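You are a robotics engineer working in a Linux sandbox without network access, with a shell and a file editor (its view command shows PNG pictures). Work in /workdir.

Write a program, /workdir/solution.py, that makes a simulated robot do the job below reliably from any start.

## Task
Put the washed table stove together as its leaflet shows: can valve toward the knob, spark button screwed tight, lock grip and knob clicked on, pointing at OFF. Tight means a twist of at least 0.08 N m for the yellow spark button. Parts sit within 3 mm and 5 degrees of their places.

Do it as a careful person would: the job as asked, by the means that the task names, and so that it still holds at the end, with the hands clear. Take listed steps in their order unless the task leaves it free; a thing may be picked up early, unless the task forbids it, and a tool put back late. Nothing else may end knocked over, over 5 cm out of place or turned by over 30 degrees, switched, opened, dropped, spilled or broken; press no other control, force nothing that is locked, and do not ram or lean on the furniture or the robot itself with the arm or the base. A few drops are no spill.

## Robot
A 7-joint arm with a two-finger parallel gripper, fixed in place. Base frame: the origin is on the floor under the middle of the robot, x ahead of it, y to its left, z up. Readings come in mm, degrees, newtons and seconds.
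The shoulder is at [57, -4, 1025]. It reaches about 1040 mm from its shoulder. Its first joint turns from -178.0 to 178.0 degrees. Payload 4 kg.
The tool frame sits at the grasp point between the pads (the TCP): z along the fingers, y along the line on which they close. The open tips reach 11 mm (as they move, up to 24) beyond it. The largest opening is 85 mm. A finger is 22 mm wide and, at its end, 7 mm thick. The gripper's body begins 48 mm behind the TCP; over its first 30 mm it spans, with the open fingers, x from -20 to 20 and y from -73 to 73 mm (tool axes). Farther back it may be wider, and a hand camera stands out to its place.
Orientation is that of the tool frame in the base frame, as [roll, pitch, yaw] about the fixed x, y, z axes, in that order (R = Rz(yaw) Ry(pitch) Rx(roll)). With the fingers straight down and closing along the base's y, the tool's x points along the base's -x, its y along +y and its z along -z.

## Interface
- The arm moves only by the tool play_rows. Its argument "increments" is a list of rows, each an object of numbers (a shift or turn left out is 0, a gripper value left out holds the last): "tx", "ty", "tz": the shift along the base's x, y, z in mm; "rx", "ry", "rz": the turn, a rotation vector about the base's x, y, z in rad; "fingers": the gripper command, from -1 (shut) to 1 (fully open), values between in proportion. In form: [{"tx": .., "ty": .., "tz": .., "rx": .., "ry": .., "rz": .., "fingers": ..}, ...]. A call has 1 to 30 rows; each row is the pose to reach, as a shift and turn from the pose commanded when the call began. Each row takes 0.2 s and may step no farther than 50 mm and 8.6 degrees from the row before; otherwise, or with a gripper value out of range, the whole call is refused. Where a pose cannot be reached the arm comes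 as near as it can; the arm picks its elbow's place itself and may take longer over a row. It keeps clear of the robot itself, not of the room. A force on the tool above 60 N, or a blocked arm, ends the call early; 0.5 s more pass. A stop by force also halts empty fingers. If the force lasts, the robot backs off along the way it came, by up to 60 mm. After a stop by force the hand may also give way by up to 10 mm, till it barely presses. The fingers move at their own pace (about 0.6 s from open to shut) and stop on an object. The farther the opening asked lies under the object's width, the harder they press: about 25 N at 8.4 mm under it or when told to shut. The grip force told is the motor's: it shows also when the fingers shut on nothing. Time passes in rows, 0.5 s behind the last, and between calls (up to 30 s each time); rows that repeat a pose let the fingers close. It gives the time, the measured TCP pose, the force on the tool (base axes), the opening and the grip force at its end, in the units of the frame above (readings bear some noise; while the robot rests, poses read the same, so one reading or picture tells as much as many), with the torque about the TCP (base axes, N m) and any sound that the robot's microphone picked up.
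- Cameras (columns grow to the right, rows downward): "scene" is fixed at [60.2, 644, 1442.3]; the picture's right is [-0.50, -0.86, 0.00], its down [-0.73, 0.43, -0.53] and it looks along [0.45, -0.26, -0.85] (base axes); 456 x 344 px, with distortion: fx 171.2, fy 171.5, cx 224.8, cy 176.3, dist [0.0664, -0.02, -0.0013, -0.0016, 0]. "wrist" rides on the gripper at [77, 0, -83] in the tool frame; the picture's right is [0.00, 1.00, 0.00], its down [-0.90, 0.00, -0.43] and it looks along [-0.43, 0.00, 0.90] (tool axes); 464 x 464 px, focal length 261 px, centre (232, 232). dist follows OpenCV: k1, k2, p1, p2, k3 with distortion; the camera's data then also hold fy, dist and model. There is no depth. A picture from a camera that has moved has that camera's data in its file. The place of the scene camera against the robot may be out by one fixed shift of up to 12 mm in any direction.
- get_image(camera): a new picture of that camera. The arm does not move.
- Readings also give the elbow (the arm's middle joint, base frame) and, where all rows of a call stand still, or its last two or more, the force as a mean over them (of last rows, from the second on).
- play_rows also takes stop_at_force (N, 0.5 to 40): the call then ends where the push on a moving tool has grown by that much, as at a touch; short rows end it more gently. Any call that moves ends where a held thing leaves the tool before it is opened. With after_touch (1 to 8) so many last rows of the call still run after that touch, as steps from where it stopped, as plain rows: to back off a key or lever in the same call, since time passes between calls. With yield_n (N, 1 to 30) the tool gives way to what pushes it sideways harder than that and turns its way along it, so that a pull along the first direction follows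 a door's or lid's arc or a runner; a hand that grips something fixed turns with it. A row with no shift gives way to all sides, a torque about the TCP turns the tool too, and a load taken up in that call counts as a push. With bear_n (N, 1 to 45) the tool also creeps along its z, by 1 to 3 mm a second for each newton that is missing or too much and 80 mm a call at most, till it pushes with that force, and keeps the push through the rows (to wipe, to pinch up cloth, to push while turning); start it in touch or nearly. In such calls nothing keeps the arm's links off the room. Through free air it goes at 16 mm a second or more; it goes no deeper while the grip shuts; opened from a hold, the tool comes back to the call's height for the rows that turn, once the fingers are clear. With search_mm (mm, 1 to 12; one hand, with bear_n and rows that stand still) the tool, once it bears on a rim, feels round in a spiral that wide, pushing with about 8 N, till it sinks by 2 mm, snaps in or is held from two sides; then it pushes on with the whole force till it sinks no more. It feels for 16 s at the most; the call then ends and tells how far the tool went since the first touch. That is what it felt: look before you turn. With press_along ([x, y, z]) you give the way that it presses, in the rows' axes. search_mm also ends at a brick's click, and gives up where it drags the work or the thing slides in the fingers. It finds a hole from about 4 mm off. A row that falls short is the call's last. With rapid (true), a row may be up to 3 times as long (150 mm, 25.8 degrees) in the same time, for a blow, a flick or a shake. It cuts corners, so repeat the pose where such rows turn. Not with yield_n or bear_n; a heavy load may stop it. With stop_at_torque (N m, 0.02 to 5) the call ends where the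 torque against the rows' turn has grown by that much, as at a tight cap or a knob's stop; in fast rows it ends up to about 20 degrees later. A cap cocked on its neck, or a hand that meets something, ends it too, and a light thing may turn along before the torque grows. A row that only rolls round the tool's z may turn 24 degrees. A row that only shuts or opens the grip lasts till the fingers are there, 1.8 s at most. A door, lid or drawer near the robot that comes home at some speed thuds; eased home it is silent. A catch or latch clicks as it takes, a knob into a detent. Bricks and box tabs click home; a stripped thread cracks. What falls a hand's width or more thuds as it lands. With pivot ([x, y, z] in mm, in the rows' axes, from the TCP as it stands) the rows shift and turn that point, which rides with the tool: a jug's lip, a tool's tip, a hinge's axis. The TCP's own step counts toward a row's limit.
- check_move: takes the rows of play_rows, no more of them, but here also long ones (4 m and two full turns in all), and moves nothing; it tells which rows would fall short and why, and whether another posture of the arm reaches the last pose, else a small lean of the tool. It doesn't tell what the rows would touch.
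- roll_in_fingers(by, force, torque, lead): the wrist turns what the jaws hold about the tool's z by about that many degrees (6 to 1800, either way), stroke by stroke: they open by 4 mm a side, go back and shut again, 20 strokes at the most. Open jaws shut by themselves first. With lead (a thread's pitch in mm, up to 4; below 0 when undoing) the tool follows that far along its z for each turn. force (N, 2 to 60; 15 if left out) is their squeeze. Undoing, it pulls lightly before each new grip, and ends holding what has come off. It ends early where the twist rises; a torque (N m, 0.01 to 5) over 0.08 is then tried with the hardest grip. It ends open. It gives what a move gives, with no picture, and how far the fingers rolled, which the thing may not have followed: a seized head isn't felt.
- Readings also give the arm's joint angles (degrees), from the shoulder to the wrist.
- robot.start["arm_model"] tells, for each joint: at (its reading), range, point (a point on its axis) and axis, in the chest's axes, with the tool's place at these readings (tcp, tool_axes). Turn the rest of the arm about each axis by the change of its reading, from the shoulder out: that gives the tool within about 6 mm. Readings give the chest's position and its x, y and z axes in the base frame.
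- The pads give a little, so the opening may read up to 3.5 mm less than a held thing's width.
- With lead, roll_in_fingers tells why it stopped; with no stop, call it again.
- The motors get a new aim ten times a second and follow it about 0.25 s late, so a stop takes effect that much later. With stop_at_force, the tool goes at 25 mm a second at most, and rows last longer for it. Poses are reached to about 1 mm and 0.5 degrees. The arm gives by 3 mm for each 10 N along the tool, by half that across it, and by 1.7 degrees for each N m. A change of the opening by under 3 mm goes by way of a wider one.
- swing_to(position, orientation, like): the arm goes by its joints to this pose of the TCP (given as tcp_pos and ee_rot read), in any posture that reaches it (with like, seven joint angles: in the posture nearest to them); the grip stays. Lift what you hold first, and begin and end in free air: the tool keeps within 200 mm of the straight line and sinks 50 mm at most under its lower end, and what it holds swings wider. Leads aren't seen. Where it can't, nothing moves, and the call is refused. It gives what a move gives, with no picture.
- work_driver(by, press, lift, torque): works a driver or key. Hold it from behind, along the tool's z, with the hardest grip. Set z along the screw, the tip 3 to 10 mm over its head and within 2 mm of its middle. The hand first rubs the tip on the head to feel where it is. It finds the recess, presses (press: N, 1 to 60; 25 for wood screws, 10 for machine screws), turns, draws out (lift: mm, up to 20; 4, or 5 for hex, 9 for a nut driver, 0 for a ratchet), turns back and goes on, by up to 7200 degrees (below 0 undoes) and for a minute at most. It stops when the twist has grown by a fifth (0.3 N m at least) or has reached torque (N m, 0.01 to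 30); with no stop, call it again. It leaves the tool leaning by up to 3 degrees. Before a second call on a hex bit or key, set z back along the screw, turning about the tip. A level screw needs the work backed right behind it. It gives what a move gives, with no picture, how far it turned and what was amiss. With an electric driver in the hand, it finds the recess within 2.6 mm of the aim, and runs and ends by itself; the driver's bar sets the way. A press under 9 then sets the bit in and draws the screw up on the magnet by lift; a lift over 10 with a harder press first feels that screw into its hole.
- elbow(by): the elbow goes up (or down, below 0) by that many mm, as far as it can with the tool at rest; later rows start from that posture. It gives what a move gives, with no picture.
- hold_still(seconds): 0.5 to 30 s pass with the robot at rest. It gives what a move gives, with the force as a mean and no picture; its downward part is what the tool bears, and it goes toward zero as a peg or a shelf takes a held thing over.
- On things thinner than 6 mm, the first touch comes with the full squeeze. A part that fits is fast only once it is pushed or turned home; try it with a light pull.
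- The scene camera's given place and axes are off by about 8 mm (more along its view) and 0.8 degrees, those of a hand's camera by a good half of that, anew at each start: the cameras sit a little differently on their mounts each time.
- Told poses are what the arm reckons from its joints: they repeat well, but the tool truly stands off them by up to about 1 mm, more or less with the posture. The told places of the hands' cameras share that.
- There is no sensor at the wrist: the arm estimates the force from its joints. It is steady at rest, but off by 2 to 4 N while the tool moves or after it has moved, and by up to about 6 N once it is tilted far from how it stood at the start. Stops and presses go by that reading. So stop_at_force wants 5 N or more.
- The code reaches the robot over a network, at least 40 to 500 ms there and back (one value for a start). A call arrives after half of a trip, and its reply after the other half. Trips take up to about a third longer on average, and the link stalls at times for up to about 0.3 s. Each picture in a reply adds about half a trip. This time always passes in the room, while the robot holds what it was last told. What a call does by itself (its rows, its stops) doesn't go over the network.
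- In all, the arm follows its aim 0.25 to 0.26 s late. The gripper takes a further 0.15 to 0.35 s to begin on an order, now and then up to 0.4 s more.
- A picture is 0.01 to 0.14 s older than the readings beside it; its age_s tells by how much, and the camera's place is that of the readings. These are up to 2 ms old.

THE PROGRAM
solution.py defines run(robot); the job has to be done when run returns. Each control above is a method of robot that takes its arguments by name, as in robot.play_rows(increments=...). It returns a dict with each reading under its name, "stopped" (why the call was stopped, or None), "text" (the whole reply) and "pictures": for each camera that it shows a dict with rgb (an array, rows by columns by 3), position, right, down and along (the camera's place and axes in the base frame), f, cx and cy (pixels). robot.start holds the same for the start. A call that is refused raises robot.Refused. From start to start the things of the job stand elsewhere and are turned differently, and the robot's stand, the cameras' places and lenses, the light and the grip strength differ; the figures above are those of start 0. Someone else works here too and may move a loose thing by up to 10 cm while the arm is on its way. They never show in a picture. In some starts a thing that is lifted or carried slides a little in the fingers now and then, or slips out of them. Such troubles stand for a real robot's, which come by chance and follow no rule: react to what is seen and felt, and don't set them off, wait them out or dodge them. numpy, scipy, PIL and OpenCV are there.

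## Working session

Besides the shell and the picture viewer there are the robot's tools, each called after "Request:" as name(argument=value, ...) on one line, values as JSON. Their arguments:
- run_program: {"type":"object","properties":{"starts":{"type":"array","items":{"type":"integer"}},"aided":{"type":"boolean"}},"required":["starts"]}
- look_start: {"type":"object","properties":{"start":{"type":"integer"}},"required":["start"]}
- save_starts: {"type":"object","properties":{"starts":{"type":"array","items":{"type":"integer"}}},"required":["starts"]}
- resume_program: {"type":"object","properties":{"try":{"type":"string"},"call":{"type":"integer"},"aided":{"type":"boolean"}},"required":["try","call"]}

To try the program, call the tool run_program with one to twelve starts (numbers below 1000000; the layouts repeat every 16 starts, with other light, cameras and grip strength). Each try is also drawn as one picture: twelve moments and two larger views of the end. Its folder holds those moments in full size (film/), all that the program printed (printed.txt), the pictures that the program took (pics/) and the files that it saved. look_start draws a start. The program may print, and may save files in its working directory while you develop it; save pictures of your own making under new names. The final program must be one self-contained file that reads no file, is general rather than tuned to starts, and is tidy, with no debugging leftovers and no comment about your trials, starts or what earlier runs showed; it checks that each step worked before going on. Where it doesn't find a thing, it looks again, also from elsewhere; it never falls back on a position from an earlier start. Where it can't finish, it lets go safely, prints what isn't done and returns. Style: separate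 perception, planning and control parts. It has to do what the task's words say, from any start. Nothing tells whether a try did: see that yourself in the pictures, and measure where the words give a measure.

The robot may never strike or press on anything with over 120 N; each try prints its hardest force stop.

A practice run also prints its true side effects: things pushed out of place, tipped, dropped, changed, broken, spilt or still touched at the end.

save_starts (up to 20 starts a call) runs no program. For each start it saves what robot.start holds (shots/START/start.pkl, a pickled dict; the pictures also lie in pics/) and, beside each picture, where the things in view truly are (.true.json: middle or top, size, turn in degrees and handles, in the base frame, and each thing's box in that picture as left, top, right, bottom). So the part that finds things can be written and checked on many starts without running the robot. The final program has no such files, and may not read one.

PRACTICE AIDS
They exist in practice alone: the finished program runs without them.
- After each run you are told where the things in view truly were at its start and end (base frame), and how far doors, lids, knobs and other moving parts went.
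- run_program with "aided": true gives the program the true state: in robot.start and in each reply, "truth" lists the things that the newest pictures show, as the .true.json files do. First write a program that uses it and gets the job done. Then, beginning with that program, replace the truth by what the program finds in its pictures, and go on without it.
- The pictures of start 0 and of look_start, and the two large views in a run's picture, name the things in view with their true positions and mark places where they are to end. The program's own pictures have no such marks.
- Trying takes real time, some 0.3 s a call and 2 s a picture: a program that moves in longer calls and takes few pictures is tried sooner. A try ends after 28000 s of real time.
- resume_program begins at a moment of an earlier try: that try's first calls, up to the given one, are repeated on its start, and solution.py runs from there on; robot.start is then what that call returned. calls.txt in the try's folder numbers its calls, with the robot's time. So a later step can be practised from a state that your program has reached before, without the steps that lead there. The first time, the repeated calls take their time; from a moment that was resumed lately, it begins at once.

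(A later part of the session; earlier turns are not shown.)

Request:
run_program(starts=[2,3,4,5,6,7,8], aided=true)

```text
start 2: the program ran to its end; ended at 40 s after 22 calls; force stops 0; side effects: none; picture: runs/007_start2/film.png
truly, at the start (base frame, mm): red stove case middle [341.0, 558.0, 777.0], turned -48.0 degrees; steel drip pan middle [166.0, 752.0, 749.0], turned -49.0 degrees; grey burner head middle [-78.0, 651.0, 757.0], turned 98.0 degrees; brass burner cap middle [196.0, 465.0, 748.0], turned -31.0 degrees; black wind ring middle [30.0, 566.0, 753.0], turned -176.0 degrees; pot support middle [218.0, 360.0, 764.0], turned -126.0 degrees; pot support middle [154.0, 532.0, 764.0], turned 165.0 degrees; pot support middle [288.0, 364.0, 764.0], turned -160.0 degrees; pot support middle [325.0, 254.0, 764.0], turned 53.0 degrees; grey can cradle middle [509.0, 413.0, 754.0], turned -53.0 degrees; orange gas can middle [430.0, 282.0, 805.0], turned -103.0 degrees; black can cover middle [704.0, 389.0, 762.0], turned -77.0 degrees; green battery middle [484.0, 119.0, 765.0], turned 98.0 degrees; gas knob middle [392.0, 185.0, 749.0], turned 52.0 degrees; blue lock grip middle [506.0, 155.0, 752.0], turned -152.0 degrees; yellow spark button middle [422.0, 127.0, 753.0], turned 123.0 degrees
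truly, at the end (base frame, mm): red stove case middle [341.0, 558.0, 777.0], turned -48.0 degrees; steel drip pan middle [166.0, 752.0, 749.0], turned -49.0 degrees; grey burner head middle [-78.0, 651.0, 757.0], turned 98.0 degrees; brass burner cap middle [196.0, 465.0, 748.0], turned -31.0 degrees; black wind ring middle [30.0, 566.0, 753.0], turned -176.0 degrees; pot support middle [218.0, 360.0, 764.0], turned -126.0 degrees; pot support middle [154.0, 532.0, 764.0], turned 165.0 degrees; pot support middle [288.0, 364.0, 764.0], turned -160.0 degrees; pot support middle [325.0, 254.0, 764.0], turned 53.0 degrees; grey can cradle middle [509.0, 413.0, 754.0], turned -53.0 degrees; orange gas can middle [430.0, 282.0, 805.0], turned -103.0 degrees; stove leaflet middle [540.0, 726.0, 873.0], turned -52.0 degrees; drying stand middle [-14.0, 672.0, 750.0], turned -45.0 degrees
[68. 25.  0. 89.  0. 42. -0.] [68. 25. -0. 89.  0. 42.  0.] 0.0 [-0.6  0.1  0.5] [ 0.1 -0.2  0.2] None 8.1
[86. 47.  0. 48.  0. 60. -0.] [84. 48. -4. 47.  4. 61. -2.] 0.0 [ 0.  -0.  -0.3] [-0.4  0.3 -0.3] None 10.8
[98. 29.  0. 81.  0. 45. -0.] [94. 29. -6. 82.  5. 44. -4.] 0.0 [-0.1 -0.4 -0.3] [ 0.4  0.1 -0.1] None 13.2
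[ 79.   4.   0. 117.   0.  34.  -0.] [ 76.   4.  -2. 116.   0.  34.   0.] 0.0 [ 1.  -0.4  0.1] [ 0.1 -0.   0.1] None 15.9
[ 43.  -8.   0. 129.   0.  35.  -0.] [ 62.  -9.  16. 129.   6.  35.  -6.] 0.0 [-0.2  0.1  0.2] [-0.1  0.   0.3] None 18.7
[  9.   2.   0. 119.   0.  34.  -0.] [ 44.   1.  36. 120.  -2.  34.   2.] 0.0 [-0.1 -0.3 -0.1] [ 0.1  0.2 -0.4] None 21.4
[19. 23.  0. 91.  0. 41. -0.] [ 39.  24.  29.  92. -20.  43.  17.] 0.0 [ 0.2  0.8 -0.1] [-0.1 -0.1  0.3] None 23.8
[ 43.  17.   0. 101.   0.  38.  -0.] [ 60.  17.  23. 101. -13.  39.  11.] 0.0 [-0.6  0.   0.4] [-0.1  0.2 -0.3] None 26.6
[64. 45.  0. 64.  0. 71. 99.] [60. 46. -7. 64.  5. 71. 96.] 0.0 [ 0.1  0.6 -1. ] [-0.   0.   0.2] None 30.9
[59. 43.  0. 70. -0. 67. -0.] [ 68.  44.  17.  71. -13.  68.   9.] 0.0 [ 0.  -0.3  0.5] [ 0. -0.  0.] None 35.3
[ 64.  48.   0.  59.  -0.  73. -99.] [ 81.  51.  38.  60. -29.  78. -82.] 0.0 [0.2 0.4 0.4] [-0.1 -0.3 -0.1] None 39.7

start 3: the program ran to its end; ended at 41 s after 22 calls; force stops 0; side effects: none; picture: runs/007_start3/film.png
truly, at the start (base frame, mm): red stove case middle [450.0, 584.0, 777.0], turned -44.0 degrees; steel drip pan middle [316.0, 839.0, 749.0], turned 130.0 degrees; grey burner head middle [45.0, 672.0, 757.0], turned 50.0 degrees; brass burner cap middle [245.0, 522.0, 748.0], turned -15.0 degrees; black wind ring middle [220.0, 681.0, 753.0], turned -65.0 degrees; pot support middle [212.0, 462.0, 764.0], turned -61.0 degrees; pot support middle [128.0, 557.0, 764.0], turned -78.0 degrees; pot support middle [382.0, 385.0, 764.0], turned 150.0 degrees; pot support middle [469.0, 336.0, 764.0], turned -134.0 degrees; grey can cradle middle [642.0, 423.0, 754.0], turned -44.0 degrees; orange gas can middle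 [550.0, 319.0, 805.0], turned 79.0 degrees; black can cover middle [764.0, 359.0, 762.0], turned -60.0 degrees; green battery middle [416.0, 250.0, 765.0], turned 20.0 degrees; gas knob middle [474.0, 266.0, 749.0], turned -130.0 degrees; blue lock grip middle [638.0, 230.0, 752.0], turned -90.0 degrees; yellow spark button middle [494.0, 191.0, 753.0], turned -61.0 degrees
truly, at the end (base frame, mm): red stove case middle [450.0, 584.0, 777.0], turned -44.0 degrees; steel drip pan middle [316.0, 839.0, 749.0], turned 130.0 degrees; grey burner head middle [45.0, 672.0, 757.0], turned 50.0 degrees; brass burner cap middle [245.0, 522.0, 748.0], turned -15.0 degrees; black wind ring middle [220.0, 681.0, 753.0], turned -65.0 degrees; pot support middle [212.0, 462.0, 764.0], turned -61.0 degrees; pot support middle [128.0, 557.0, 764.0], turned -78.0 degrees; pot support middle [382.0, 385.0, 764.0], turned 150.0 degrees; grey can cradle middle [642.0, 423.0, 754.0], turned -44.0 degrees; orange gas can middle [550.0, 319.0, 805.0], turned 79.0 degrees; black can cover middle [764.0, 359.0, 762.0], turned -60.0 degrees; blue lock grip middle [638.0, 230.0, 752.0], turned -90.0 degrees; stove leaflet middle [681.0, 730.0, 873.0], turned -53.0 degrees; drying stand middle [92.0, 707.0, 750.0], turned -45.0 degrees
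[61. 33.  0. 73.  0. 48. -0.] [61. 33.  0. 73.  0. 49. -0.] 0.0 [-0.1  0.5  0.1] [-0.2 -0.2  0. ] None 7.0
[80. 51.  0. 39.  0. 65. -0.] [78. 51. -4. 39.  4. 64. -1.] 0.0 [ 0.  -0.5 -0.9] [ 0.2  0.1 -0. ] None 9.9
[89. 28.  0. 82.  0. 45. -0.] [84. 28. -8. 82.  6. 45. -4.] 0.0 [ 0.5 -0.2  0.8] [ 0.  -0.  -0.3] None 12.8
[ 66.  10.   0. 109.   0.  36.  -0.] [ 64.  10.  -2. 108.  -0.  36.   1.] 0.0 [-0.3  0.1  0.3] [-0.1  0.2  0.5] None 15.6
[ 35.   7.   0. 112.   0.  36.  -0.] [ 44.   7.  11. 112.  -3.  36.   3.] 0.0 [ 0.5 -0.1 -0. ] [ 0.1  0.1 -0.2] None 18.6
[10. 20.  0. 95.  0. 40. -0.] [ 26.  20.  22.  96. -14.  40.  12.] 0.0 [-0.8 -0.2 -0.7] [ 0.  -0.2  0.1] None 21.4
[19. 42.  0. 57.  0. 56. -0.] [ 27.  43.  18.  57. -15.  58.   8.] 0.0 [ 0.3  0.5 -0.4] [-0.4  0.2 -0.2] None 24.0
[38. 31.  0. 77.  0. 47. -0.] [ 46.  31.  14.  78. -11.  47.   8.] 0.0 [-0.6  0.5  1. ] [ 0.  -0.3  0.1] None 26.8
[56. 52.  0. 50.  0. 73. 99.] [ 52.  53. -12.  49.  11.  74.  94.] 0.0 [ 0.7 -0.9  0. ] [-0.2 -0.2  0. ] None 31.2
[52. 57.  0. 40. -0. 82. -0.] [54. 57.  7. 41. -6. 82.  2.] 0.0 [0.1 0.1 0.3] [ 0.2 -0.1 -0.2] None 35.6
[ 57.  54.   0.  47.  -0.  75. -99.] [ 66.  54.  25.  48. -21.  76. -89.] 0.0 [-0.   0.2 -0.9] [ 0.2 -0.2 -0.2] None 40.0

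start 4: the program ran to its end; ended at 40 s after 22 calls; force stops 0; side effects: none; picture: runs/007_start4/film.png
truly, at the start (base frame, mm): red stove case middle [504.0, 512.0, 777.0], turned -48.0 degrees; steel drip pan middle [320.0, 712.0, 749.0], turned -46.0 degrees; grey burner head middle [150.0, 617.0, 762.0], turned 123.0 degrees; brass burner cap middle [189.0, 498.0, 748.0], turned -114.0 degrees; black wind ring middle [240.0, 578.0, 753.0], turned -45.0 degrees; pot support middle [341.0, 458.0, 764.0], turned 168.0 degrees; pot support middle [408.0, 340.0, 764.0], turned -155.0 degrees; pot support middle [290.0, 410.0, 764.0], turned -15.0 degrees; pot support middle [702.0, 115.0, 764.0], turned -34.0 degrees; grey can cradle middle [661.0, 361.0, 754.0], turned -52.0 degrees; orange gas can middle [499.0, 253.0, 805.0], turned 31.0 degrees; black can cover middle [778.0, 299.0, 762.0], turned -48.0 degrees; green battery middle [660.0, 224.0, 765.0], turned 51.0 degrees; gas knob middle [614.0, 118.0, 749.0], turned -115.0 degrees; blue lock grip middle [748.0, 148.0, 752.0], turned -120.0 degrees; yellow spark button middle [574.0, 184.0, 753.0], turned 134.0 degrees
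truly, at the end (base frame, mm): red stove case middle [504.0, 512.0, 777.0], turned -48.0 degrees; steel drip pan middle [320.0, 712.0, 749.0], turned -46.0 degrees; grey burner head middle [150.0, 617.0, 762.0], turned 123.0 degrees; brass burner cap middle [189.0, 498.0, 748.0], turned -114.0 degrees; black wind ring middle [240.0, 578.0, 753.0], turned -45.0 degrees; pot support middle [341.0, 458.0, 764.0], turned 168.0 degrees; pot support middle [408.0, 340.0, 764.0], turned -155.0 degrees; pot support middle [290.0, 410.0, 764.0], turned -15.0 degrees; grey can cradle middle [661.0, 361.0, 754.0], turned -52.0 degrees; orange gas can middle [499.0, 253.0, 805.0], turned 31.0 degrees; stove leaflet middle [672.0, 730.0, 873.0], turned -47.0 degrees; drying stand middle [163.0, 639.0, 750.0], turned -51.0 degrees
[54. 30.  0. 80.  0. 45. -0.] [53. 30. -1. 80.  1. 45. -1.] 0.0 [ 0.1  0.  -0.4] [-0.3 -0.   0.1] None 7.8
[74. 44.  0. 54.  0. 57. -0.] [71. 44. -6. 54.  5. 57. -3.] 0.0 [-0.3 -0.6  0.1] [ 0.1  0.2 -0. ] None 10.7
[83. 23.  0. 91.  0. 41. -0.] [ 76.  23. -10.  91.   7.  41.  -6.] 0.0 [-0.1  0.2  0.9] [ 0.2  0.2 -0.2] None 13.2
[ 58.   7.   0. 114.   0.  35.  -0.] [ 56.   7.  -3. 114.   0.  34.  -0.] 0.0 [ 0.5 -0.2 -0.5] [ 0.  -0.1  0.1] None 15.9
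[ 26.   7.   0. 114.   0.  35.  -0.] [ 36.   6.  12. 114.  -3.  35.   3.] 0.0 [-0.8  0.1 -0.4] [-0.3  0.1  0.1] None 18.6
[ 2. 22.  0. 93.  0. 40. -0.] [ 18.  22.  23.  94. -15.  41.  13.] 0.0 [ 0.9  0.4 -0.1] [ 0.  -0.1  0.2] None 21.3
[11. 43.  0. 56.  0. 56. -0.] [ 20.  43.  20.  57. -18.  57.   9.] 0.0 [-0.5  0.5  0.3] [-0.3  0.  -0.2] None 24.1
[30. 30.  0. 80.  0. 45. -0.] [ 39.  30.  15.  81. -12.  45.   9.] 0.0 [-0.1 -0.5  0.7] [ 0.2 -0.1 -0. ] None 26.7
[49. 55.  0. 45.  0. 81. 99.] [ 45.  55. -12.  45.  10.  81.  94.] 0.0 [ 0.5 -0.7 -1.1] [-0.1 -0.  -0. ] None 31.1
[44. 53.  0. 50. -0. 77. -0.] [48. 53. 10. 50. -8. 78.  4.] 0.0 [-0.1  1.1  0.6] [0.1 0.1 0.1] None 35.4
[ 50.  56.   0.  43.  -0.  82. -99.] [ 59.  57.  28.  44. -24.  84. -89.] 0.0 [-0.4 -0.3 -0. ] [ 0.1 -0.1 -0.1] None 39.7

start 5: the program ran to its end; ended at 40 s after 22 calls; force stops 0; side effects: none; picture: runs/007_start5/film.png
truly, at the start (base frame, mm): red stove case middle [500.0, 500.0, 777.0], turned -45.0 degrees; steel drip pan middle [324.0, 724.0, 749.0], turned -42.0 degrees; grey burner head middle [132.0, 665.0, 757.0], turned 50.0 degrees; brass burner cap middle [306.0, 429.0, 748.0], turned 56.0 degrees; black wind ring middle [214.0, 542.0, 753.0], turned -45.0 degrees; pot support middle [387.0, 399.0, 764.0], turned 140.0 degrees; pot support middle [279.0, 603.0, 764.0], turned 144.0 degrees; pot support middle [368.0, 356.0, 764.0], turned -54.0 degrees; pot support middle [725.0, 156.0, 764.0], turned -150.0 degrees; grey can cradle middle [691.0, 320.0, 754.0], turned -35.0 degrees; orange gas can middle [599.0, 238.0, 805.0], turned 42.0 degrees; black can cover middle [890.0, 374.0, 762.0], turned -86.0 degrees; green battery middle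 [485.0, 299.0, 765.0], turned -76.0 degrees; gas knob middle [588.0, 151.0, 749.0], turned -51.0 degrees; blue lock grip middle [649.0, 186.0, 752.0], turned -24.0 degrees; yellow spark button middle [640.0, 120.0, 753.0], turned -51.0 degrees
truly, at the end (base frame, mm): red stove case middle [500.0, 500.0, 777.0], turned -45.0 degrees; steel drip pan middle [324.0, 724.0, 749.0], turned -42.0 degrees; grey burner head middle [132.0, 665.0, 757.0], turned 50.0 degrees; brass burner cap middle [306.0, 429.0, 748.0], turned 56.0 degrees; black wind ring middle [214.0, 542.0, 753.0], turned -45.0 degrees; pot support middle [387.0, 399.0, 764.0], turned 140.0 degrees; pot support middle [279.0, 603.0, 764.0], turned 144.0 degrees; pot support middle [368.0, 356.0, 764.0], turned -54.0 degrees; pot support middle [725.0, 156.0, 764.0], turned -150.0 degrees; grey can cradle middle [691.0, 320.0, 754.0], turned -35.0 degrees; orange gas can middle [599.0, 238.0, 805.0], turned 42.0 degrees; black can cover middle [890.0, 374.0, 762.0], turned -86.0 degrees; green battery middle [485.0, 299.0, 765.0], turned -76.0 degrees; gas knob middle [588.0, 151.0, 749.0], turned -51.0 degrees; yellow spark button middle [640.0, 120.0, 753.0], turned -51.0 degrees; stove leaflet middle [679.0, 714.0, 873.0], turned -42.0 degrees
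[53. 28.  0. 83.  0. 44. -0.] [52. 28. -2. 84.  2. 44. -2.] 0.0 [-0.1 -0.2  0.1] [-0.  -0.2 -0. ] None 8.7
[74. 40.  0. 62.  0. 53. -0.] [71. 40. -6. 61.  5. 54. -3.] 0.0 [-0.5  0.3 -0.3] [-0.2  0.4 -0.2] None 11.5
[84. 19.  0. 97.  0. 39. -0.] [ 76.  19. -10.  97.   7.  38.  -6.] 0.0 [-0.  -0.4  0. ] [ 0.4 -0.2  0.2] None 14.0
[ 57.   4.   0. 116.   0.  34.  -0.] [ 55.   4.  -1. 116.  -0.  34.   0.] 0.0 [0.9 0.  0.5] [-0.   0.1  0.1] None 16.7
[ 24.   7.   0. 113.   0.  35.  -0.] [ 35.   7.  14. 113.  -4.  35.   4.] 0.0 [-0.3  0.1 -0.8] [-0.   0.1  0.3] None 19.4
[ 2. 24.  0. 89.  0. 42. -0.] [ 18.  25.  23.  90. -16.  43.  12.] 0.0 [-0.1 -0.5  0.5] [-0.   0.1 -0.4] None 22.0
[11. 45.  0. 51.  0. 58. -0.] [ 19.  46.  19.  52. -17.  59.   9.] 0.0 [-0.1  1.3 -0.5] [ 0.  -0.1  0.2] None 24.5
[30. 30.  0. 80.  0. 45. -0.] [ 40.  30.  16.  80. -12.  46.   9.] 0.0 [ 0.  -0.7  0.5] [ 0.  -0.2 -0.1] None 27.2
[48. 53.  0. 49.  0. 78. 99.] [ 44.  53. -11.  49.   9.  78.  94.] 0.0 [-0.1 -0.2  0.2] [-0.3 -0.4  0.1] None 31.4
[43. 52.  0. 53. -0. 76. -0.] [48. 52. 11. 53. -9. 76.  5.] 0.0 [0.1 0.2 0. ] [ 0.1 -0.2  0.1] None 35.7
[ 49.  53.   0.  48.  -0.  79. -99.] [ 60.  54.  30.  49. -24.  81. -87.] 0.0 [ 0.1  0.1 -0.2] [ 0.2 -0.2  0.1] None 40.0

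start 6: the program ran to its end; ended at 43 s after 22 calls; force stops 0; side effects: none; picture: runs/007_start6/film.png
truly, at the start (base frame, mm): red stove case middle [281.0, 534.0, 777.0], turned -44.0 degrees; steel drip pan middle [72.0, 750.0, 749.0], turned 31.0 degrees; grey burner head middle [-83.0, 598.0, 757.0], turned 168.0 degrees; brass burner cap middle [178.0, 373.0, 748.0], turned -171.0 degrees; black wind ring middle [74.0, 429.0, 753.0], turned -141.0 degrees; pot support middle [139.0, 320.0, 764.0], turned -48.0 degrees; pot support middle [231.0, 244.0, 764.0], turned 137.0 degrees; pot support middle [509.0, 172.0, 764.0], turned -175.0 degrees; pot support middle [415.0, 137.0, 764.0], turned -76.0 degrees; grey can cradle middle [491.0, 373.0, 754.0], turned -44.0 degrees; orange gas can middle [376.0, 246.0, 805.0], turned -45.0 degrees; black can cover middle [607.0, 264.0, 762.0], turned -43.0 degrees; green battery middle [268.0, 255.0, 765.0], turned -146.0 degrees; gas knob middle [315.0, 189.0, 749.0], turned -177.0 degrees; blue lock grip middle [459.0, 270.0, 752.0], turned 162.0 degrees; yellow spark button middle [421.0, 54.0, 753.0], turned 77.0 degrees
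truly, at the end (base frame, mm): red stove case middle [281.0, 534.0, 777.0], turned -44.0 degrees; steel drip pan middle [72.0, 750.0, 749.0], turned 31.0 degrees; grey burner head middle [-83.0, 598.0, 757.0], turned 168.0 degrees; brass burner cap middle [178.0, 373.0, 748.0], turned -171.0 degrees; black wind ring middle [74.0, 429.0, 753.0], turned -141.0 degrees; pot support middle [139.0, 320.0, 764.0], turned -48.0 degrees; pot support middle [231.0, 244.0, 764.0], turned 137.0 degrees; pot support middle [509.0, 172.0, 764.0], turned -175.0 degrees; pot support middle [415.0, 137.0, 764.0], turned -76.0 degrees; grey can cradle middle [491.0, 373.0, 754.0], turned -44.0 degrees; orange gas can middle [376.0, 246.0, 805.0], turned -45.0 degrees; black can cover middle [607.0, 264.0, 762.0], turned -43.0 degrees; green battery middle [268.0, 255.0, 765.0], turned -146.0 degrees; gas knob middle [315.0, 189.0, 749.0], turned -177.0 degrees; blue lock grip middle [459.0, 270.0, 752.0], turned 162.0 degrees; yellow spark button middle [421.0, 54.0, 753.0], turned 77.0 degrees
[73. 19.  0. 97. -0. 39.  0.] [71. 19. -2. 98.  0. 38.  0.] 0.0 [-0.2 -0.  -0.2] [0.2 0.2 0.1] None 7.3
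[92. 40.  0. 61. -0. 54.  0.] [89. 41. -7. 61.  6. 54. -4.] 0.0 [0.2 0.2 0.8] [-0.1 -0.3 -0.1] None 10.2
[104.  24.   0.  89.  -0.  42.   0.] [ 94.  26. -15.  88.  12.  42.  -9.] 0.0 [-0.2 -0.3  0. ] [-0.1 -0.3 -0.1] None 12.7
[ 84.  -2.   0. 123.  -0.  34.   0.] [ 69.  -1. -14. 123.  -3.  33.   4.] 0.0 [ 0.5 -0.4 -0.2] [0.3 0.3 0.3] None 15.6
[ 44. -15.   0. 133.  -0.  37.   0.] [ 51. -16.   5. 134.   3.  37.  -3.] 0.0 [ 0.  -0.2 -0.3] [0.1 0.3 0. ] None 18.5
[  8.  -2.   0. 123.  -0.  34.   0.] [ 33.  -3.  24. 124.   3.  34.  -3.] 0.0 [-0.   0.1 -0.4] [-0.4  0.  -0.1] None 21.4
[19. 19.  0. 98. -0. 39.  0.] [ 34.  19.  20.  98. -12.  39.  10.] 0.0 [-0.5  1.3  0.1] [ 0.2 -0.  -0. ] None 23.9
[ 45.  11.   0. 108.  -0.  36.   0.] [ 53.  11.   9. 108.  -3.  36.   3.] 0.0 [-0.1 -0.2  0.5] [-0.3 -0.3 -0.1] None 26.7
[68. 39.  0. 76.  0. 65. 99.] [ 58.  41. -18.  75.  13.  66.  89.] 0.0 [ 0.3 -0.1 -0.9] [-0.4  0.1  0. ] None 33.2
[63. 37.  0. 82.  0. 61.  0.] [67. 37.  8. 82. -5. 61.  4.] 0.0 [-0.2  0.3  0.2] [-0.1 -0.  -0.1] None 37.7
[ 69.  41.   0.  73.  -0.  66. -99.] [ 84.  43.  30.  74. -22.  69. -83.] 0.0 [-0.1 -1.1 -0.3] [-0.   0.1 -0.2] None 42.2

start 7: the program ran to its end; ended at 40 s after 22 calls; force stops 0; side effects: none; picture: runs/007_start7/film.png
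truly, at the start (base frame, mm): red stove case middle [365.0, 571.0, 777.0], turned -48.0 degrees; steel drip pan middle [185.0, 804.0, 749.0], turned -51.0 degrees; grey burner head middle [37.0, 720.0, 762.0], turned -116.0 degrees; brass burner cap middle [140.0, 547.0, 748.0], turned 55.0 degrees; black wind ring middle [60.0, 601.0, 753.0], turned -50.0 degrees; pot support middle [91.0, 493.0, 764.0], turned 151.0 degrees; pot support middle [221.0, 459.0, 764.0], turned -59.0 degrees; pot support middle [358.0, 272.0, 764.0], turned -146.0 degrees; pot support middle [202.0, 379.0, 764.0], turned 137.0 degrees; grey can cradle middle [540.0, 393.0, 754.0], turned -42.0 degrees; orange gas can middle [421.0, 338.0, 805.0], turned -129.0 degrees; black can cover middle [709.0, 331.0, 762.0], turned 13.0 degrees; green battery middle [566.0, 302.0, 765.0], turned -180.0 degrees; gas knob middle [344.0, 359.0, 749.0], turned 47.0 degrees; blue lock grip middle [553.0, 205.0, 752.0], turned -61.0 degrees; yellow spark button middle [496.0, 290.0, 753.0], turned 35.0 degrees
truly, at the end (base frame, mm): red stove case middle [365.0, 571.0, 777.0], turned -48.0 degrees; steel drip pan middle [185.0, 804.0, 749.0], turned -51.0 degrees; grey burner head middle [37.0, 720.0, 762.0], turned -116.0 degrees; brass burner cap middle [140.0, 547.0, 748.0], turned 55.0 degrees; black wind ring middle [60.0, 601.0, 753.0], turned -50.0 degrees; pot support middle [91.0, 493.0, 764.0], turned 151.0 degrees; pot support middle [221.0, 459.0, 764.0], turned -59.0 degrees; pot support middle [358.0, 272.0, 764.0], turned -146.0 degrees; pot support middle [202.0, 379.0, 764.0], turned 137.0 degrees; grey can cradle middle [540.0, 393.0, 754.0], turned -42.0 degrees; orange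 gas can middle [421.0, 338.0, 805.0], turned -129.0 degrees; black can cover middle [709.0, 331.0, 762.0], turned 13.0 degrees; green battery middle [566.0, 302.0, 765.0], turned -180.0 degrees; gas knob middle [344.0, 359.0, 749.0], turned 47.0 degrees; yellow spark button middle [496.0, 290.0, 753.0], turned 35.0 degrees; stove leaflet middle [616.0, 684.0, 873.0], turned -45.0 degrees
[67. 27.  0. 84. -0. 43.  0.] [67. 28.  1. 84. -0. 44.  0.] 0.0 [-0.7  0.4 -0.1] [-0.2 -0.  -0.1] None 7.9
[85. 50.  0. 42. -0. 63.  0.] [83. 50. -4. 42.  3. 62. -1.] 0.0 [ 0.2 -0.8 -0.2] [ 0.2 -0.   0.3] None 10.6
[96. 30.  0. 79. -0. 46.  0.] [92. 31. -6. 79.  5. 46. -3.] 0.0 [ 0.8 -0.1 -0.1] [-0.2 -0.1 -0.3] None 13.2
[ 76.   7.   0. 114.  -0.  35.   0.] [ 74.   7.  -2. 114.  -0.  34.   1.] 0.0 [-0.6  0.4  0.2] [ 0.4  0.3 -0.1] None 15.9
[ 42.  -5.   0. 125.  -0.  34.   0.] [ 56.  -5.  13. 126.   2.  34.  -2.] 0.0 [ 0.2 -0.5 -0.1] [-0.1 -0.1  0.3] None 18.6
[ 10.   5.   0. 116.  -0.  34.   0.] [ 43.   5.  37. 116.  -7.  35.   8.] 0.0 [-0.1  0.2 -0.2] [-0.3  0.1  0.1] None 21.3
[19. 26.  0. 86. -0. 43.  0.] [ 37.  28.  28.  86. -20.  45.  16.] 0.0 [0.5 0.4 0. ] [ 0.1  0.2 -0.3] None 23.7
[42. 20.  0. 96. -0. 39.  0.] [ 57.  20.  21.  97. -14.  40.  12.] 0.0 [-0.6 -0.4  0. ] [ 0.1 -0.1  0.3] None 26.4
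[62. 49.  0. 57.  0. 74. 99.] [58. 50. -8. 56.  7. 75. 95.] 0.0 [-0.2  0.7  0.1] [-0.1  0.  -0.1] None 30.8
[58. 46.  0. 64.  0. 70.  0.] [ 65.  47.  16.  64. -13.  71.   8.] 0.0 [ 0.3 -0.2  0.8] [ 0.1  0.1 -0.1] None 35.1
[ 63.  51.   0.  52.  -0.  77. -99.] [ 77.  54.  36.  53. -29.  81. -84.] 0.0 [-0.3  0.1 -0.2] [-0.3 -0.1  0.2] None 39.5

start 8: the program ran to its end; ended at 47 s after 22 calls; force stops 0; side effects: none; picture: runs/007_start8/film.png
truly, at the start (base frame, mm): red stove case middle [323.0, 489.0, 777.0], turned -43.0 degrees; steel drip pan middle [133.0, 693.0, 749.0], turned -40.0 degrees; grey burner head middle [174.0, 384.0, 757.0], turned -44.0 degrees; brass burner cap middle [116.0, 431.0, 748.0], turned -45.0 degrees; black wind ring middle [36.0, 483.0, 753.0], turned 40.0 degrees; pot support middle [107.0, 360.0, 764.0], turned -56.0 degrees; pot support middle [221.0, 351.0, 764.0], turned -131.0 degrees; pot support middle [348.0, 231.0, 764.0], turned -127.0 degrees; pot support middle [455.0, 33.0, 764.0], turned 135.0 degrees; grey can cradle middle [484.0, 320.0, 754.0], turned -63.0 degrees; orange gas can middle [402.0, 180.0, 805.0], turned -141.0 degrees; black can cover middle [676.0, 276.0, 762.0], turned 62.0 degrees; green battery middle [523.0, 213.0, 765.0], turned -125.0 degrees; gas knob middle [272.0, 244.0, 749.0], turned 173.0 degrees; blue lock grip middle [595.0, 172.0, 752.0], turned 155.0 degrees; yellow spark button middle [422.0, 98.0, 753.0], turned 32.0 degrees
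truly, at the end (base frame, mm): red stove case middle [323.0, 489.0, 777.0], turned -43.0 degrees; steel drip pan middle [133.0, 693.0, 749.0], turned -40.0 degrees; grey burner head middle [174.0, 384.0, 757.0], turned -44.0 degrees; brass burner cap middle [116.0, 431.0, 748.0], turned -45.0 degrees; black wind ring middle [36.0, 483.0, 753.0], turned 40.0 degrees; pot support middle [107.0, 360.0, 764.0], turned -56.0 degrees; pot support middle [221.0, 351.0, 764.0], turned -131.0 degrees; pot support middle [455.0, 33.0, 764.0], turned 135.0 degrees; orange gas can middle [402.0, 180.0, 805.0], turned -141.0 degrees; black can cover middle [676.0, 276.0, 762.0], turned 62.0 degrees; stove leaflet middle [547.0, 614.0, 873.0], turned -39.0 degrees; drying stand middle [-14.0, 601.0, 750.0], turned -45.0 degrees
[ 68.  15.   0. 103.   0.  37.  -0.] [ 68.  15.   2. 102.  -1.  37.   1.] 0.0 [-0.3 -0.   0.2] [-0.1 -0.   0.1] None 7.8
[89. 33.  0. 74.  0. 48. -0.] [85. 33. -6. 74.  5. 48. -4.] 0.0 [-0.4 -0.2 -0. ] [ 0.2  0.3 -0.2] None 10.9
[102.  17.   0. 100.   0.  38.  -0.] [ 90.  18. -16. 100.  10.  38.  -8.] 0.0 [ 0.8 -0.3  0.3] [ 0.1 -0.4  0.3] None 13.7
[ 78.  -7.   0. 128.   0.  35.  -1.] [ 71.  -7.  -5. 128.  -2.  35.   2.] 0.0 [-0.5  0.1 -0.9] [-0.1  0.1  0.1] None 16.9
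[ 34. -14.   0. 132.   0.  37.  -1.] [ 50. -15.  12. 133.   8.  37. -10.] 0.0 [ 0.1 -0.2  0.1] [-0.1  0.  -0.4] None 20.1
[  2.   4.   0. 116.   0.  34.  -0.] [ 35.   4.  36. 117.  -6.  34.   6.] 0.0 [ 0.7 -0.2  0.5] [ 0.1 -0.1 -0.1] None 23.2
[15. 23.  0. 91.  0. 41. -0.] [ 34.  24.  29.  92. -20.  42.  17.] 0.0 [-0.4  1.2 -0.8] [ 0.1 -0.1  0.3] None 26.0
[ 39.  12.   0. 107.   0.  36.  -0.] [ 56.  12.  21. 108.  -8.  36.   8.] 0.0 [-0.8 -0.2  0.2] [-0.2 -0.  -0. ] None 29.1
[62. 36.  0. 82.  0. 62. 99.] [56. 37. -9. 81.  6. 62. 94.] 0.0 [ 0.9 -0.4  0.1] [-0.1  0.1  0. ] None 36.5
[56. 35.  0. 85. -0. 59. -0.] [ 68.  36.  19.  86. -12.  60.  10.] 0.0 [-0.5  0.2 -0.1] [-0.1  0.2  0. ] None 41.3
[ 63.  38.   0.  79.  -0.  64. -99.] [ 86.  42.  42.  80. -29.  69. -76.] 0.0 [ 0.2  0.3 -0. ] [ 0.  -0.1 -0. ] None 46.0
```

```bash
cd /workdir && cat tmp/dev.py tmp/show.py && cat tmp/fit_parts.py | head -80
```

```text
import pickle,sys,os,glob
for f in ('a_geo','b_shape','c_see'): exec(open(f'/workdir/src/{f}.py').read())
np.set_printoptions(precision=2,suppress=True,linewidth=200)
def tool_of(s):
    T=shift(*s['tcp_pos']); T[:3,:3]=Rotation.from_euler('xyz',s['ee_rot'],degrees=True).as_matrix(); return T
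def loadv(run):
    V=[]
    for s in pickle.load(open(f'/workdir/runs/{run}/shots.pkl','rb')):
        v=View(s,tool_of(s),s['width']); v.tag=s.get('tag'); v.truth=s.get('truth'); V.append(v)
    return V
def tpose(v,name,i=0):
    t=[t for t in v.truth if name in t['name']][i]; return flat(t['centre'][0],t['centre'][1],740,t['yaw'])
def overlay(v,cam,items,sc=3,crop=None,gam=.75,size=None):
    P=[Trace(v,cam,s,p,[],2).pixels for s,p in items]; A=np.concatenate(P)
    if not len(A): A=np.array([[0.,0],[463,463]])
    if crop is None:
        c=(A.min(0)+A.max(0))/2; r=(A.max(0)-A.min(0)).max()/2+10
    else: c=np.array(crop[:2]);r=crop[2]
    if size: sc=size/(2*r)
    n=int(size or 2*r*sc); M=np.array([[sc,0,-(c[0]-r)*sc],[0,sc,-(c[1]-r)*sc]])
    im=cv2.warpAffine((255*(v.colour[:,:,::-1]/255)**gam).astype(np.uint8),M,(n,n),flags=cv2.INTER_CUBIC)
    for q in A: cv2.circle(im,tuple(((M@[*q,1])*16).astype(int).tolist()),14,(0,255,0),-1,cv2.LINE_AA,4)
    return im
def sheet(ims,cols,fn='/workdir/tmp/v.png'):
    ims=list(ims)
    while len(ims)%cols: ims.append(ims[0]*0)
    cv2.imwrite(fn,np.vstack([np.hstack(ims[i:i+cols]) for i in range(0,len(ims),cols)]))
class Frozen:
    "keeps the sample counts of a shape builder fixed while its dimensions change"
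    def __init__(s,build,d):
        s.build=build; s.counts=[]; old=Shape.count
        def rec(self,l): n=old(self,l); s.counts.append(n); return n
        Shape.count=rec; s.full=build(d); Shape.count=old
    def __call__(s,d):
        it=iter(s.counts); old=Shape.count,Shape.solid
        Shape.count=lambda self,l: next(it); Shape.solid=lambda self,c: self
        r=s.build(d); Shape.count,Shape.solid=old; return r
def dimfit(build,dims,free,obs,poses,mounts,fitmount=False,reaches=(5,3,2,1.5,1.5),psig=(3,3,.3,.05,.05,2),dsig=3.,verbose=True,viewsig=.3):
    "obs: (view,pose key,mount key)"
    dims=dict(dims); pk=list(poses); mk=list(mounts) if fitmount else []; poses=dict(poses); mounts=dict(mounts)
    sig=np.r_[[dsig]*len(free),np.tile(psig,len(pk)),np.tile([5,5,5,.6,.6,.6],len(mk)),[viewsig]*3*len(obs)]; x=np.zeros(len(sig))
    def un(x):
        d=dict(dims); d.update({k:dims[k]+x[i] for i,k in enumerate(free)}); o=len(free)
        P={k:poses[k]@twist(x[o+6*i:o+6*i+6]) for i,k in enumerate(pk)}; o+=6*len(pk)
        M=dict(mounts); M.update({k:mounts[k]@twist(x[o+6*i:o+6*i+6]) for i,k in enumerate(mk)}); o+=6*len(mk)
        return d,P,M,[shift(*x[o+3*i:o+3*i+3])@v.told@M[m] for i,(v,p,m) in enumerate(obs)]
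    for r in reaches:
        d,P,M,C=un(x); F=Frozen(build,d)
        T=[Trace(v,c,F.full,P[p],[],r+1) for (v,p,m),c in zip(obs,C)]
        eyes=[(inverse(P[p])@c)[:3,3] for (v,p,m),c in zip(obs,C)]
        def off(x,sh=None):
            d,P,M,C=un(x); sh=sh or F(d)
            return np.concatenate([t.offsets(inverse(c)@P[p],sh.edges_from(e)[0][t.keep]) for t,(v,p,m),c,e in zip(T,obs,C,eyes)])
        J=np.array([off(x+.02*e,None if i<len(free) else F.full)/.02 for i,e in enumerate(np.eye(len(x)))]).T
        dx=np.zeros(len(x)); sp=np.cumsum([len(t.points) for t in T])[:-1]
        for it in range(8):
            e=J@dx; pw=[t.peaks(a,r/2) for t,a in zip(T,np.split(e,sp))]; y=np.concatenate([a for a,b in pw]); w=np.concatenate([b for a,b in pw])
            w=w/(1+((y-e)/(r/3))**2)**2/.5**2
            Hs=J.T@(J*w[:,None])+np.diag(1/sig**2); dx=np.linalg.solve(Hs,J.T@(w*y)-x/sig**2)
        x=x+dx
    d,P,M,C=un(x); sd=np.sqrt(np.diag(np.linalg.inv(Hs)))
    if verbose:
        print('rms',np.sqrt((w*(y-e)**2).sum()/w.sum()),'n',len(y),'inl',np.mean(abs(y-e)<.6))
        print(' '.join(f'{k}={d[k]:.2f}({sd[i]:.2f})' for i,k in enumerate(free)))
        for k in pk: print(k,P[k][:3,3],rotation_vector(P[k]))
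        for k in mk: print('mount',k,M[k][:3,3],rotation_vector(M[k]))
    return d,P,M,C
def rect(v,cam,plane,r,size=450,grid=10,gam=.75):
    g=(np.arange(size)+.5)/size*2*r-r; X,Y=np.meshgrid(g,-g)
    px=v.pixels(carry(inverse(cam)@plane,np.stack([X,Y,X*0],-1))).astype(np.float32)
    im=cv2.remap((255*(v.colour[:,:,::-1]/255)**gam).astype(np.uint8),px[...,0],px[...,1],cv2.INTER_CUBIC)
    for a in np.arange(-(r//grid)*grid,r,grid):
        for b in np.arange(-(r//grid)*grid,r,grid):
            cv2.circle(im,(int((a+r)/2/r*size),int((r-b)/2/r*size)),3 if a==0 and b==0 else 1,(0,0,255),-1)
    return im
def side(cam,p):
    d=p-cam[:3,3]; return shift(*p)@turn(z=np.degrees(np.arctan2(d[1],d[0]))-90)@turn(x=90)
import sys,pickle,cv2,numpy as np
# show.py run idx,idx,... scale cols [x0,y0,x1,y1]
S=pickle.load(open(sys.argv[1]+'/shots.pkl','rb'))
idx=[int(x) for x in sys.argv[2].split(',')] if sys.argv[2]!='all' else range(len(S))
sc=float(sys.argv[3]); cols=int(sys.argv[4])
ims=[]
for i in idx:
    im=S[i]['rgb'][:,:,::-1]
    if len(sys.argv)>5:
        x0,y0,x1,y1=map(int,sys.argv[5].split(',')); im=im[y0:y1,x0:x1]
    im=cv2.resize(im,None,fx=sc,fy=sc,interpolation=cv2.INTER_CUBIC if sc>=1 else cv2.INTER_AREA)
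    if len(sys.argv)>6: im=(255*(im/255.)**float(sys.argv[6])).astype(np.uint8)
    cv2.putText(im,f"{i} {S[i].get('tag','')}",(5,16),0,0.5,(0,255,255),1)
    ims.append(im)
while len(ims)%cols: ims.append(ims[0]*0)
cv2.imwrite('/workdir/tmp/v.png',np.vstack([np.hstack(ims[i:i+cols]) for i in range(0,len(ims),cols)]))
from fit_stove import *
d,P,M=pickle.load(open('stove.pkl','rb'))
A=loadv('004_start8');B=loadv('005_start0');C2=loadv('002_start8')
obs=[(A[i],'a','a') for i in (0,1,2,3,9,15,20,26,27,28,29,30,31,32)]+[(C2[i],'a','a') for i in range(4)]+[(B[12],'b','b')]+[(B[i],'c','b') for i in (13,14,15,16,17,18)]
d.update(seam=40,dx1=40,ix1=35.3,bx0=40,zf=58,sz=74,zr=64,zr2=64)
d,P,M,C=dimfit(stove,d,[k for k in D if k not in('seam','zf')],obs,P,M,True,reaches=(2,1.5,1.5),psig=(1,1,1,.01,.01,.5))
pickle.dump((d,P,M),open('stove2.pkl','wb'))
def pan(d):
    d=NS(**d); s=Shape(spacing=4)
    s.rim(rectangle(-d.o,d.o,-d.o,d.o,0),rectangle(-d.i,d.i,-d.i,d.i,0),d.h).loop(rectangle(-d.o,d.o,-d.o,d.o,0))
    s.cylinder(d.so,d.fl,d.sh,d.si).hoop(d.hole,d.fl)
    for k in range(4):
        T=turn(z=45+90*k)
        s.rim(carry(T,rectangle(d.a0,d.a1,-d.aw,d.aw,d.fl)),carry(T,rectangle(d.b0,d.b1,-d.bw,d.bw,d.fl)),d.ah-d.fl)
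    return s
def rev(d):
    d=NS(**d); return Shape(spacing=2).cylinder(d.r,d.z0,d.h,getattr(d,'b',0))
def head(d):
    d=NS(**d); return Shape(spacing=2).cylinder(d.r,d.z0,d.h,d.b).cylinder(d.r-.7,d.z0,d.z0+3).cylinder(d.sr,0,d.z0)
def sup(d):
    d=NS(**d); s=Shape(spacing=2)
    for o in ([(d.f0,0),(d.f1,0),(d.f1,d.c1),(d.c0,d.h),(d.f0,d.h)],[(d.t,d.tz),(d.f0,d.az),(d.f0,d.h),(d.t,d.h)]): s.solid([[x,y,z] for x,z in o for y in (-d.w,d.w)])
    o=[(d.f0,0),(d.f1,0),(d.f1,d.c1),(d.c0,d.h),(d.t,d.h),(d.t,d.tz),(d.f0,d.az)]
    for y in (-d.w,d.w): s.loop(np.array([[x,y,z] for x,z in o]))
    for x,z in o: s.line((x,-d.w,z),(x,d.w,z))
    return s
def cradle(d):
    d=NS(**d); s=Shape(spacing=3).box(-d.x,d.x,-d.y,d.y,0,d.h)
    for sx in (-1,1):
        for sy in (-1,1):
            o=[(d.x0,d.h),(d.x1,d.h),(d.x2,d.z2),(d.x3,d.z3)]
            s.prism(*[np.array([[sx*x,sy*y,z] for x,z in o]) for y in (d.y0,d.y1)])
    return s
def cover(d):
    d=NS(**d); return Shape().box(-d.x,d.x,-d.y,d.y,0,d.h).box(-d.hx,d.hx,-d.hy,d.hy,d.h,d.t)
def can(d):
    d=NS(**d); return Shape().cylinder(d.r,0,d.z1).hoop(d.r,d.zo).cylinder(d.r,d.z1,d.z2,top_radius=d.r2).cylinder(d.cr,d.z3,d.z4).cylinder(d.vr,d.z4,d.z5)
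ims=[]
def go(name,build,dims,ia,ib,idx=(0,0),show=(0,),fix=(),**kw):
    obs=[(A[i],'a','a') for i in ia]+[(B[i],'b','b') for i in ib]; print('==',name)
    P=dict(a=tpose(A[ia[0]],name,idx[0]),b=tpose(B[ib[0]],name,idx[1]))
    if 'head' in name: P['b']=P['b']@shift(z=17)@turn(x=50)@shift(z=-17)
    d,P,M2,C=dimfit(build,dims,[k for k in dims if k not in fix],obs,P,M,**kw)
    ims.extend(overlay(obs[i][0],C[i],[(build(d),P[obs[i][1]])],size=450) for i in show)
    return d

def head(d):
    d=NS(**d); return Shape(spacing=2).cylinder(d.r,d.z1,d.h,d.b).cylinder(d.r0,d.z0,d.z1).cylinder(d.sr,0,d.z0)
def can(d):
    d=NS(**d); return Shape().cylinder(d.r,0,d.z1).hoop(d.r,d.zo).cylinder(d.r,d.z1,d.z1+6).cylinder(d.cr,d.z3,d.z4).cylinder(d.vr,d.z4,d.z5)
def cham(d):
    d=NS(**d); return Shape(spacing=1.5).cylinder(d.r,0,d.z).cylinder(d.r,d.z,d.h,top_radius=d.rt)
def cradle(d):
    d=NS(**d); s=Shape(spacing=3).box(-d.x,d.x,-d.y,d.y,0,d.h,False).loop(rectangle(-d.x,d.x,-d.y,d.y,d.h))
    for sx in (-1,1):
        for sy in (-1,1):
            o=[(d.x0,d.h),(d.x1,d.h),(d.x2,d.z2),(d.x0,d.z3)]
            s.prism(*[np.array([[sx*x,sy*y,z] for x,z in o]) for y in (d.y0,d.y1)])
    return s
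go('pan',pan,dict(o=86,i=84,h=18,fl=3,so=40,si=37.5,sh=9,hole=22,a0=58,a1=99.5,aw=9.5,b0=60.5,b1=97,bw=7,ah=15),[3,0,26,33],[18,19,0],show=(4,),reaches=(1.2,1.2,1.2,1.2),dsig=.5)
go('head',head,dict(r=27,z0=18,z1=23,r0=26,h=34,b=20,sr=9),[4,5,7,0],[0,1,2],show=(4,),psig=(3,3,1,1,1,3),reaches=(4,2,1.5,1.5))
go('cradle',cradle,dict(x=45,y=66,h=2,x0=14,x1=40,x2=40,z2=27,z3=4,y0=26,y1=38),[9,11,1,2,14,15,20],[9,10,16],show=(8,),reaches=(2,1.5,1.5),psig=(3,3,.1,.01,.01,2))
go('gas can',can,dict(r=32.5,z1=100,zo=25,cr=16.5,z3=118,z4=123,vr=2.5,z5=130),[14,13,15,11],[8,7],show=(4,),reaches=(3,2,1.5))
go('knob',cham,dict(r=17,z=15,h=18.5,rt=16),[8,2,14,1],[6],show=(4,),reaches=(3,2,1.5))
go('lock',cham,dict(r=9.5,z=21,h=25,rt=7),[11,12,15],[6,11],show=(3,),reaches=(3,2,1.5))
go('spark',cham,dict(r=14,z=24,h=27,rt=12),[13,14,15],[9,10],show=(3,),reaches=(3,2,1.5))
go('batt',rev,dict(r=7,z0=0,h=49),[9,11,12,14],[5,7],show=(5,),reaches=(3,2,1.5))
sheet(ims,4)
```

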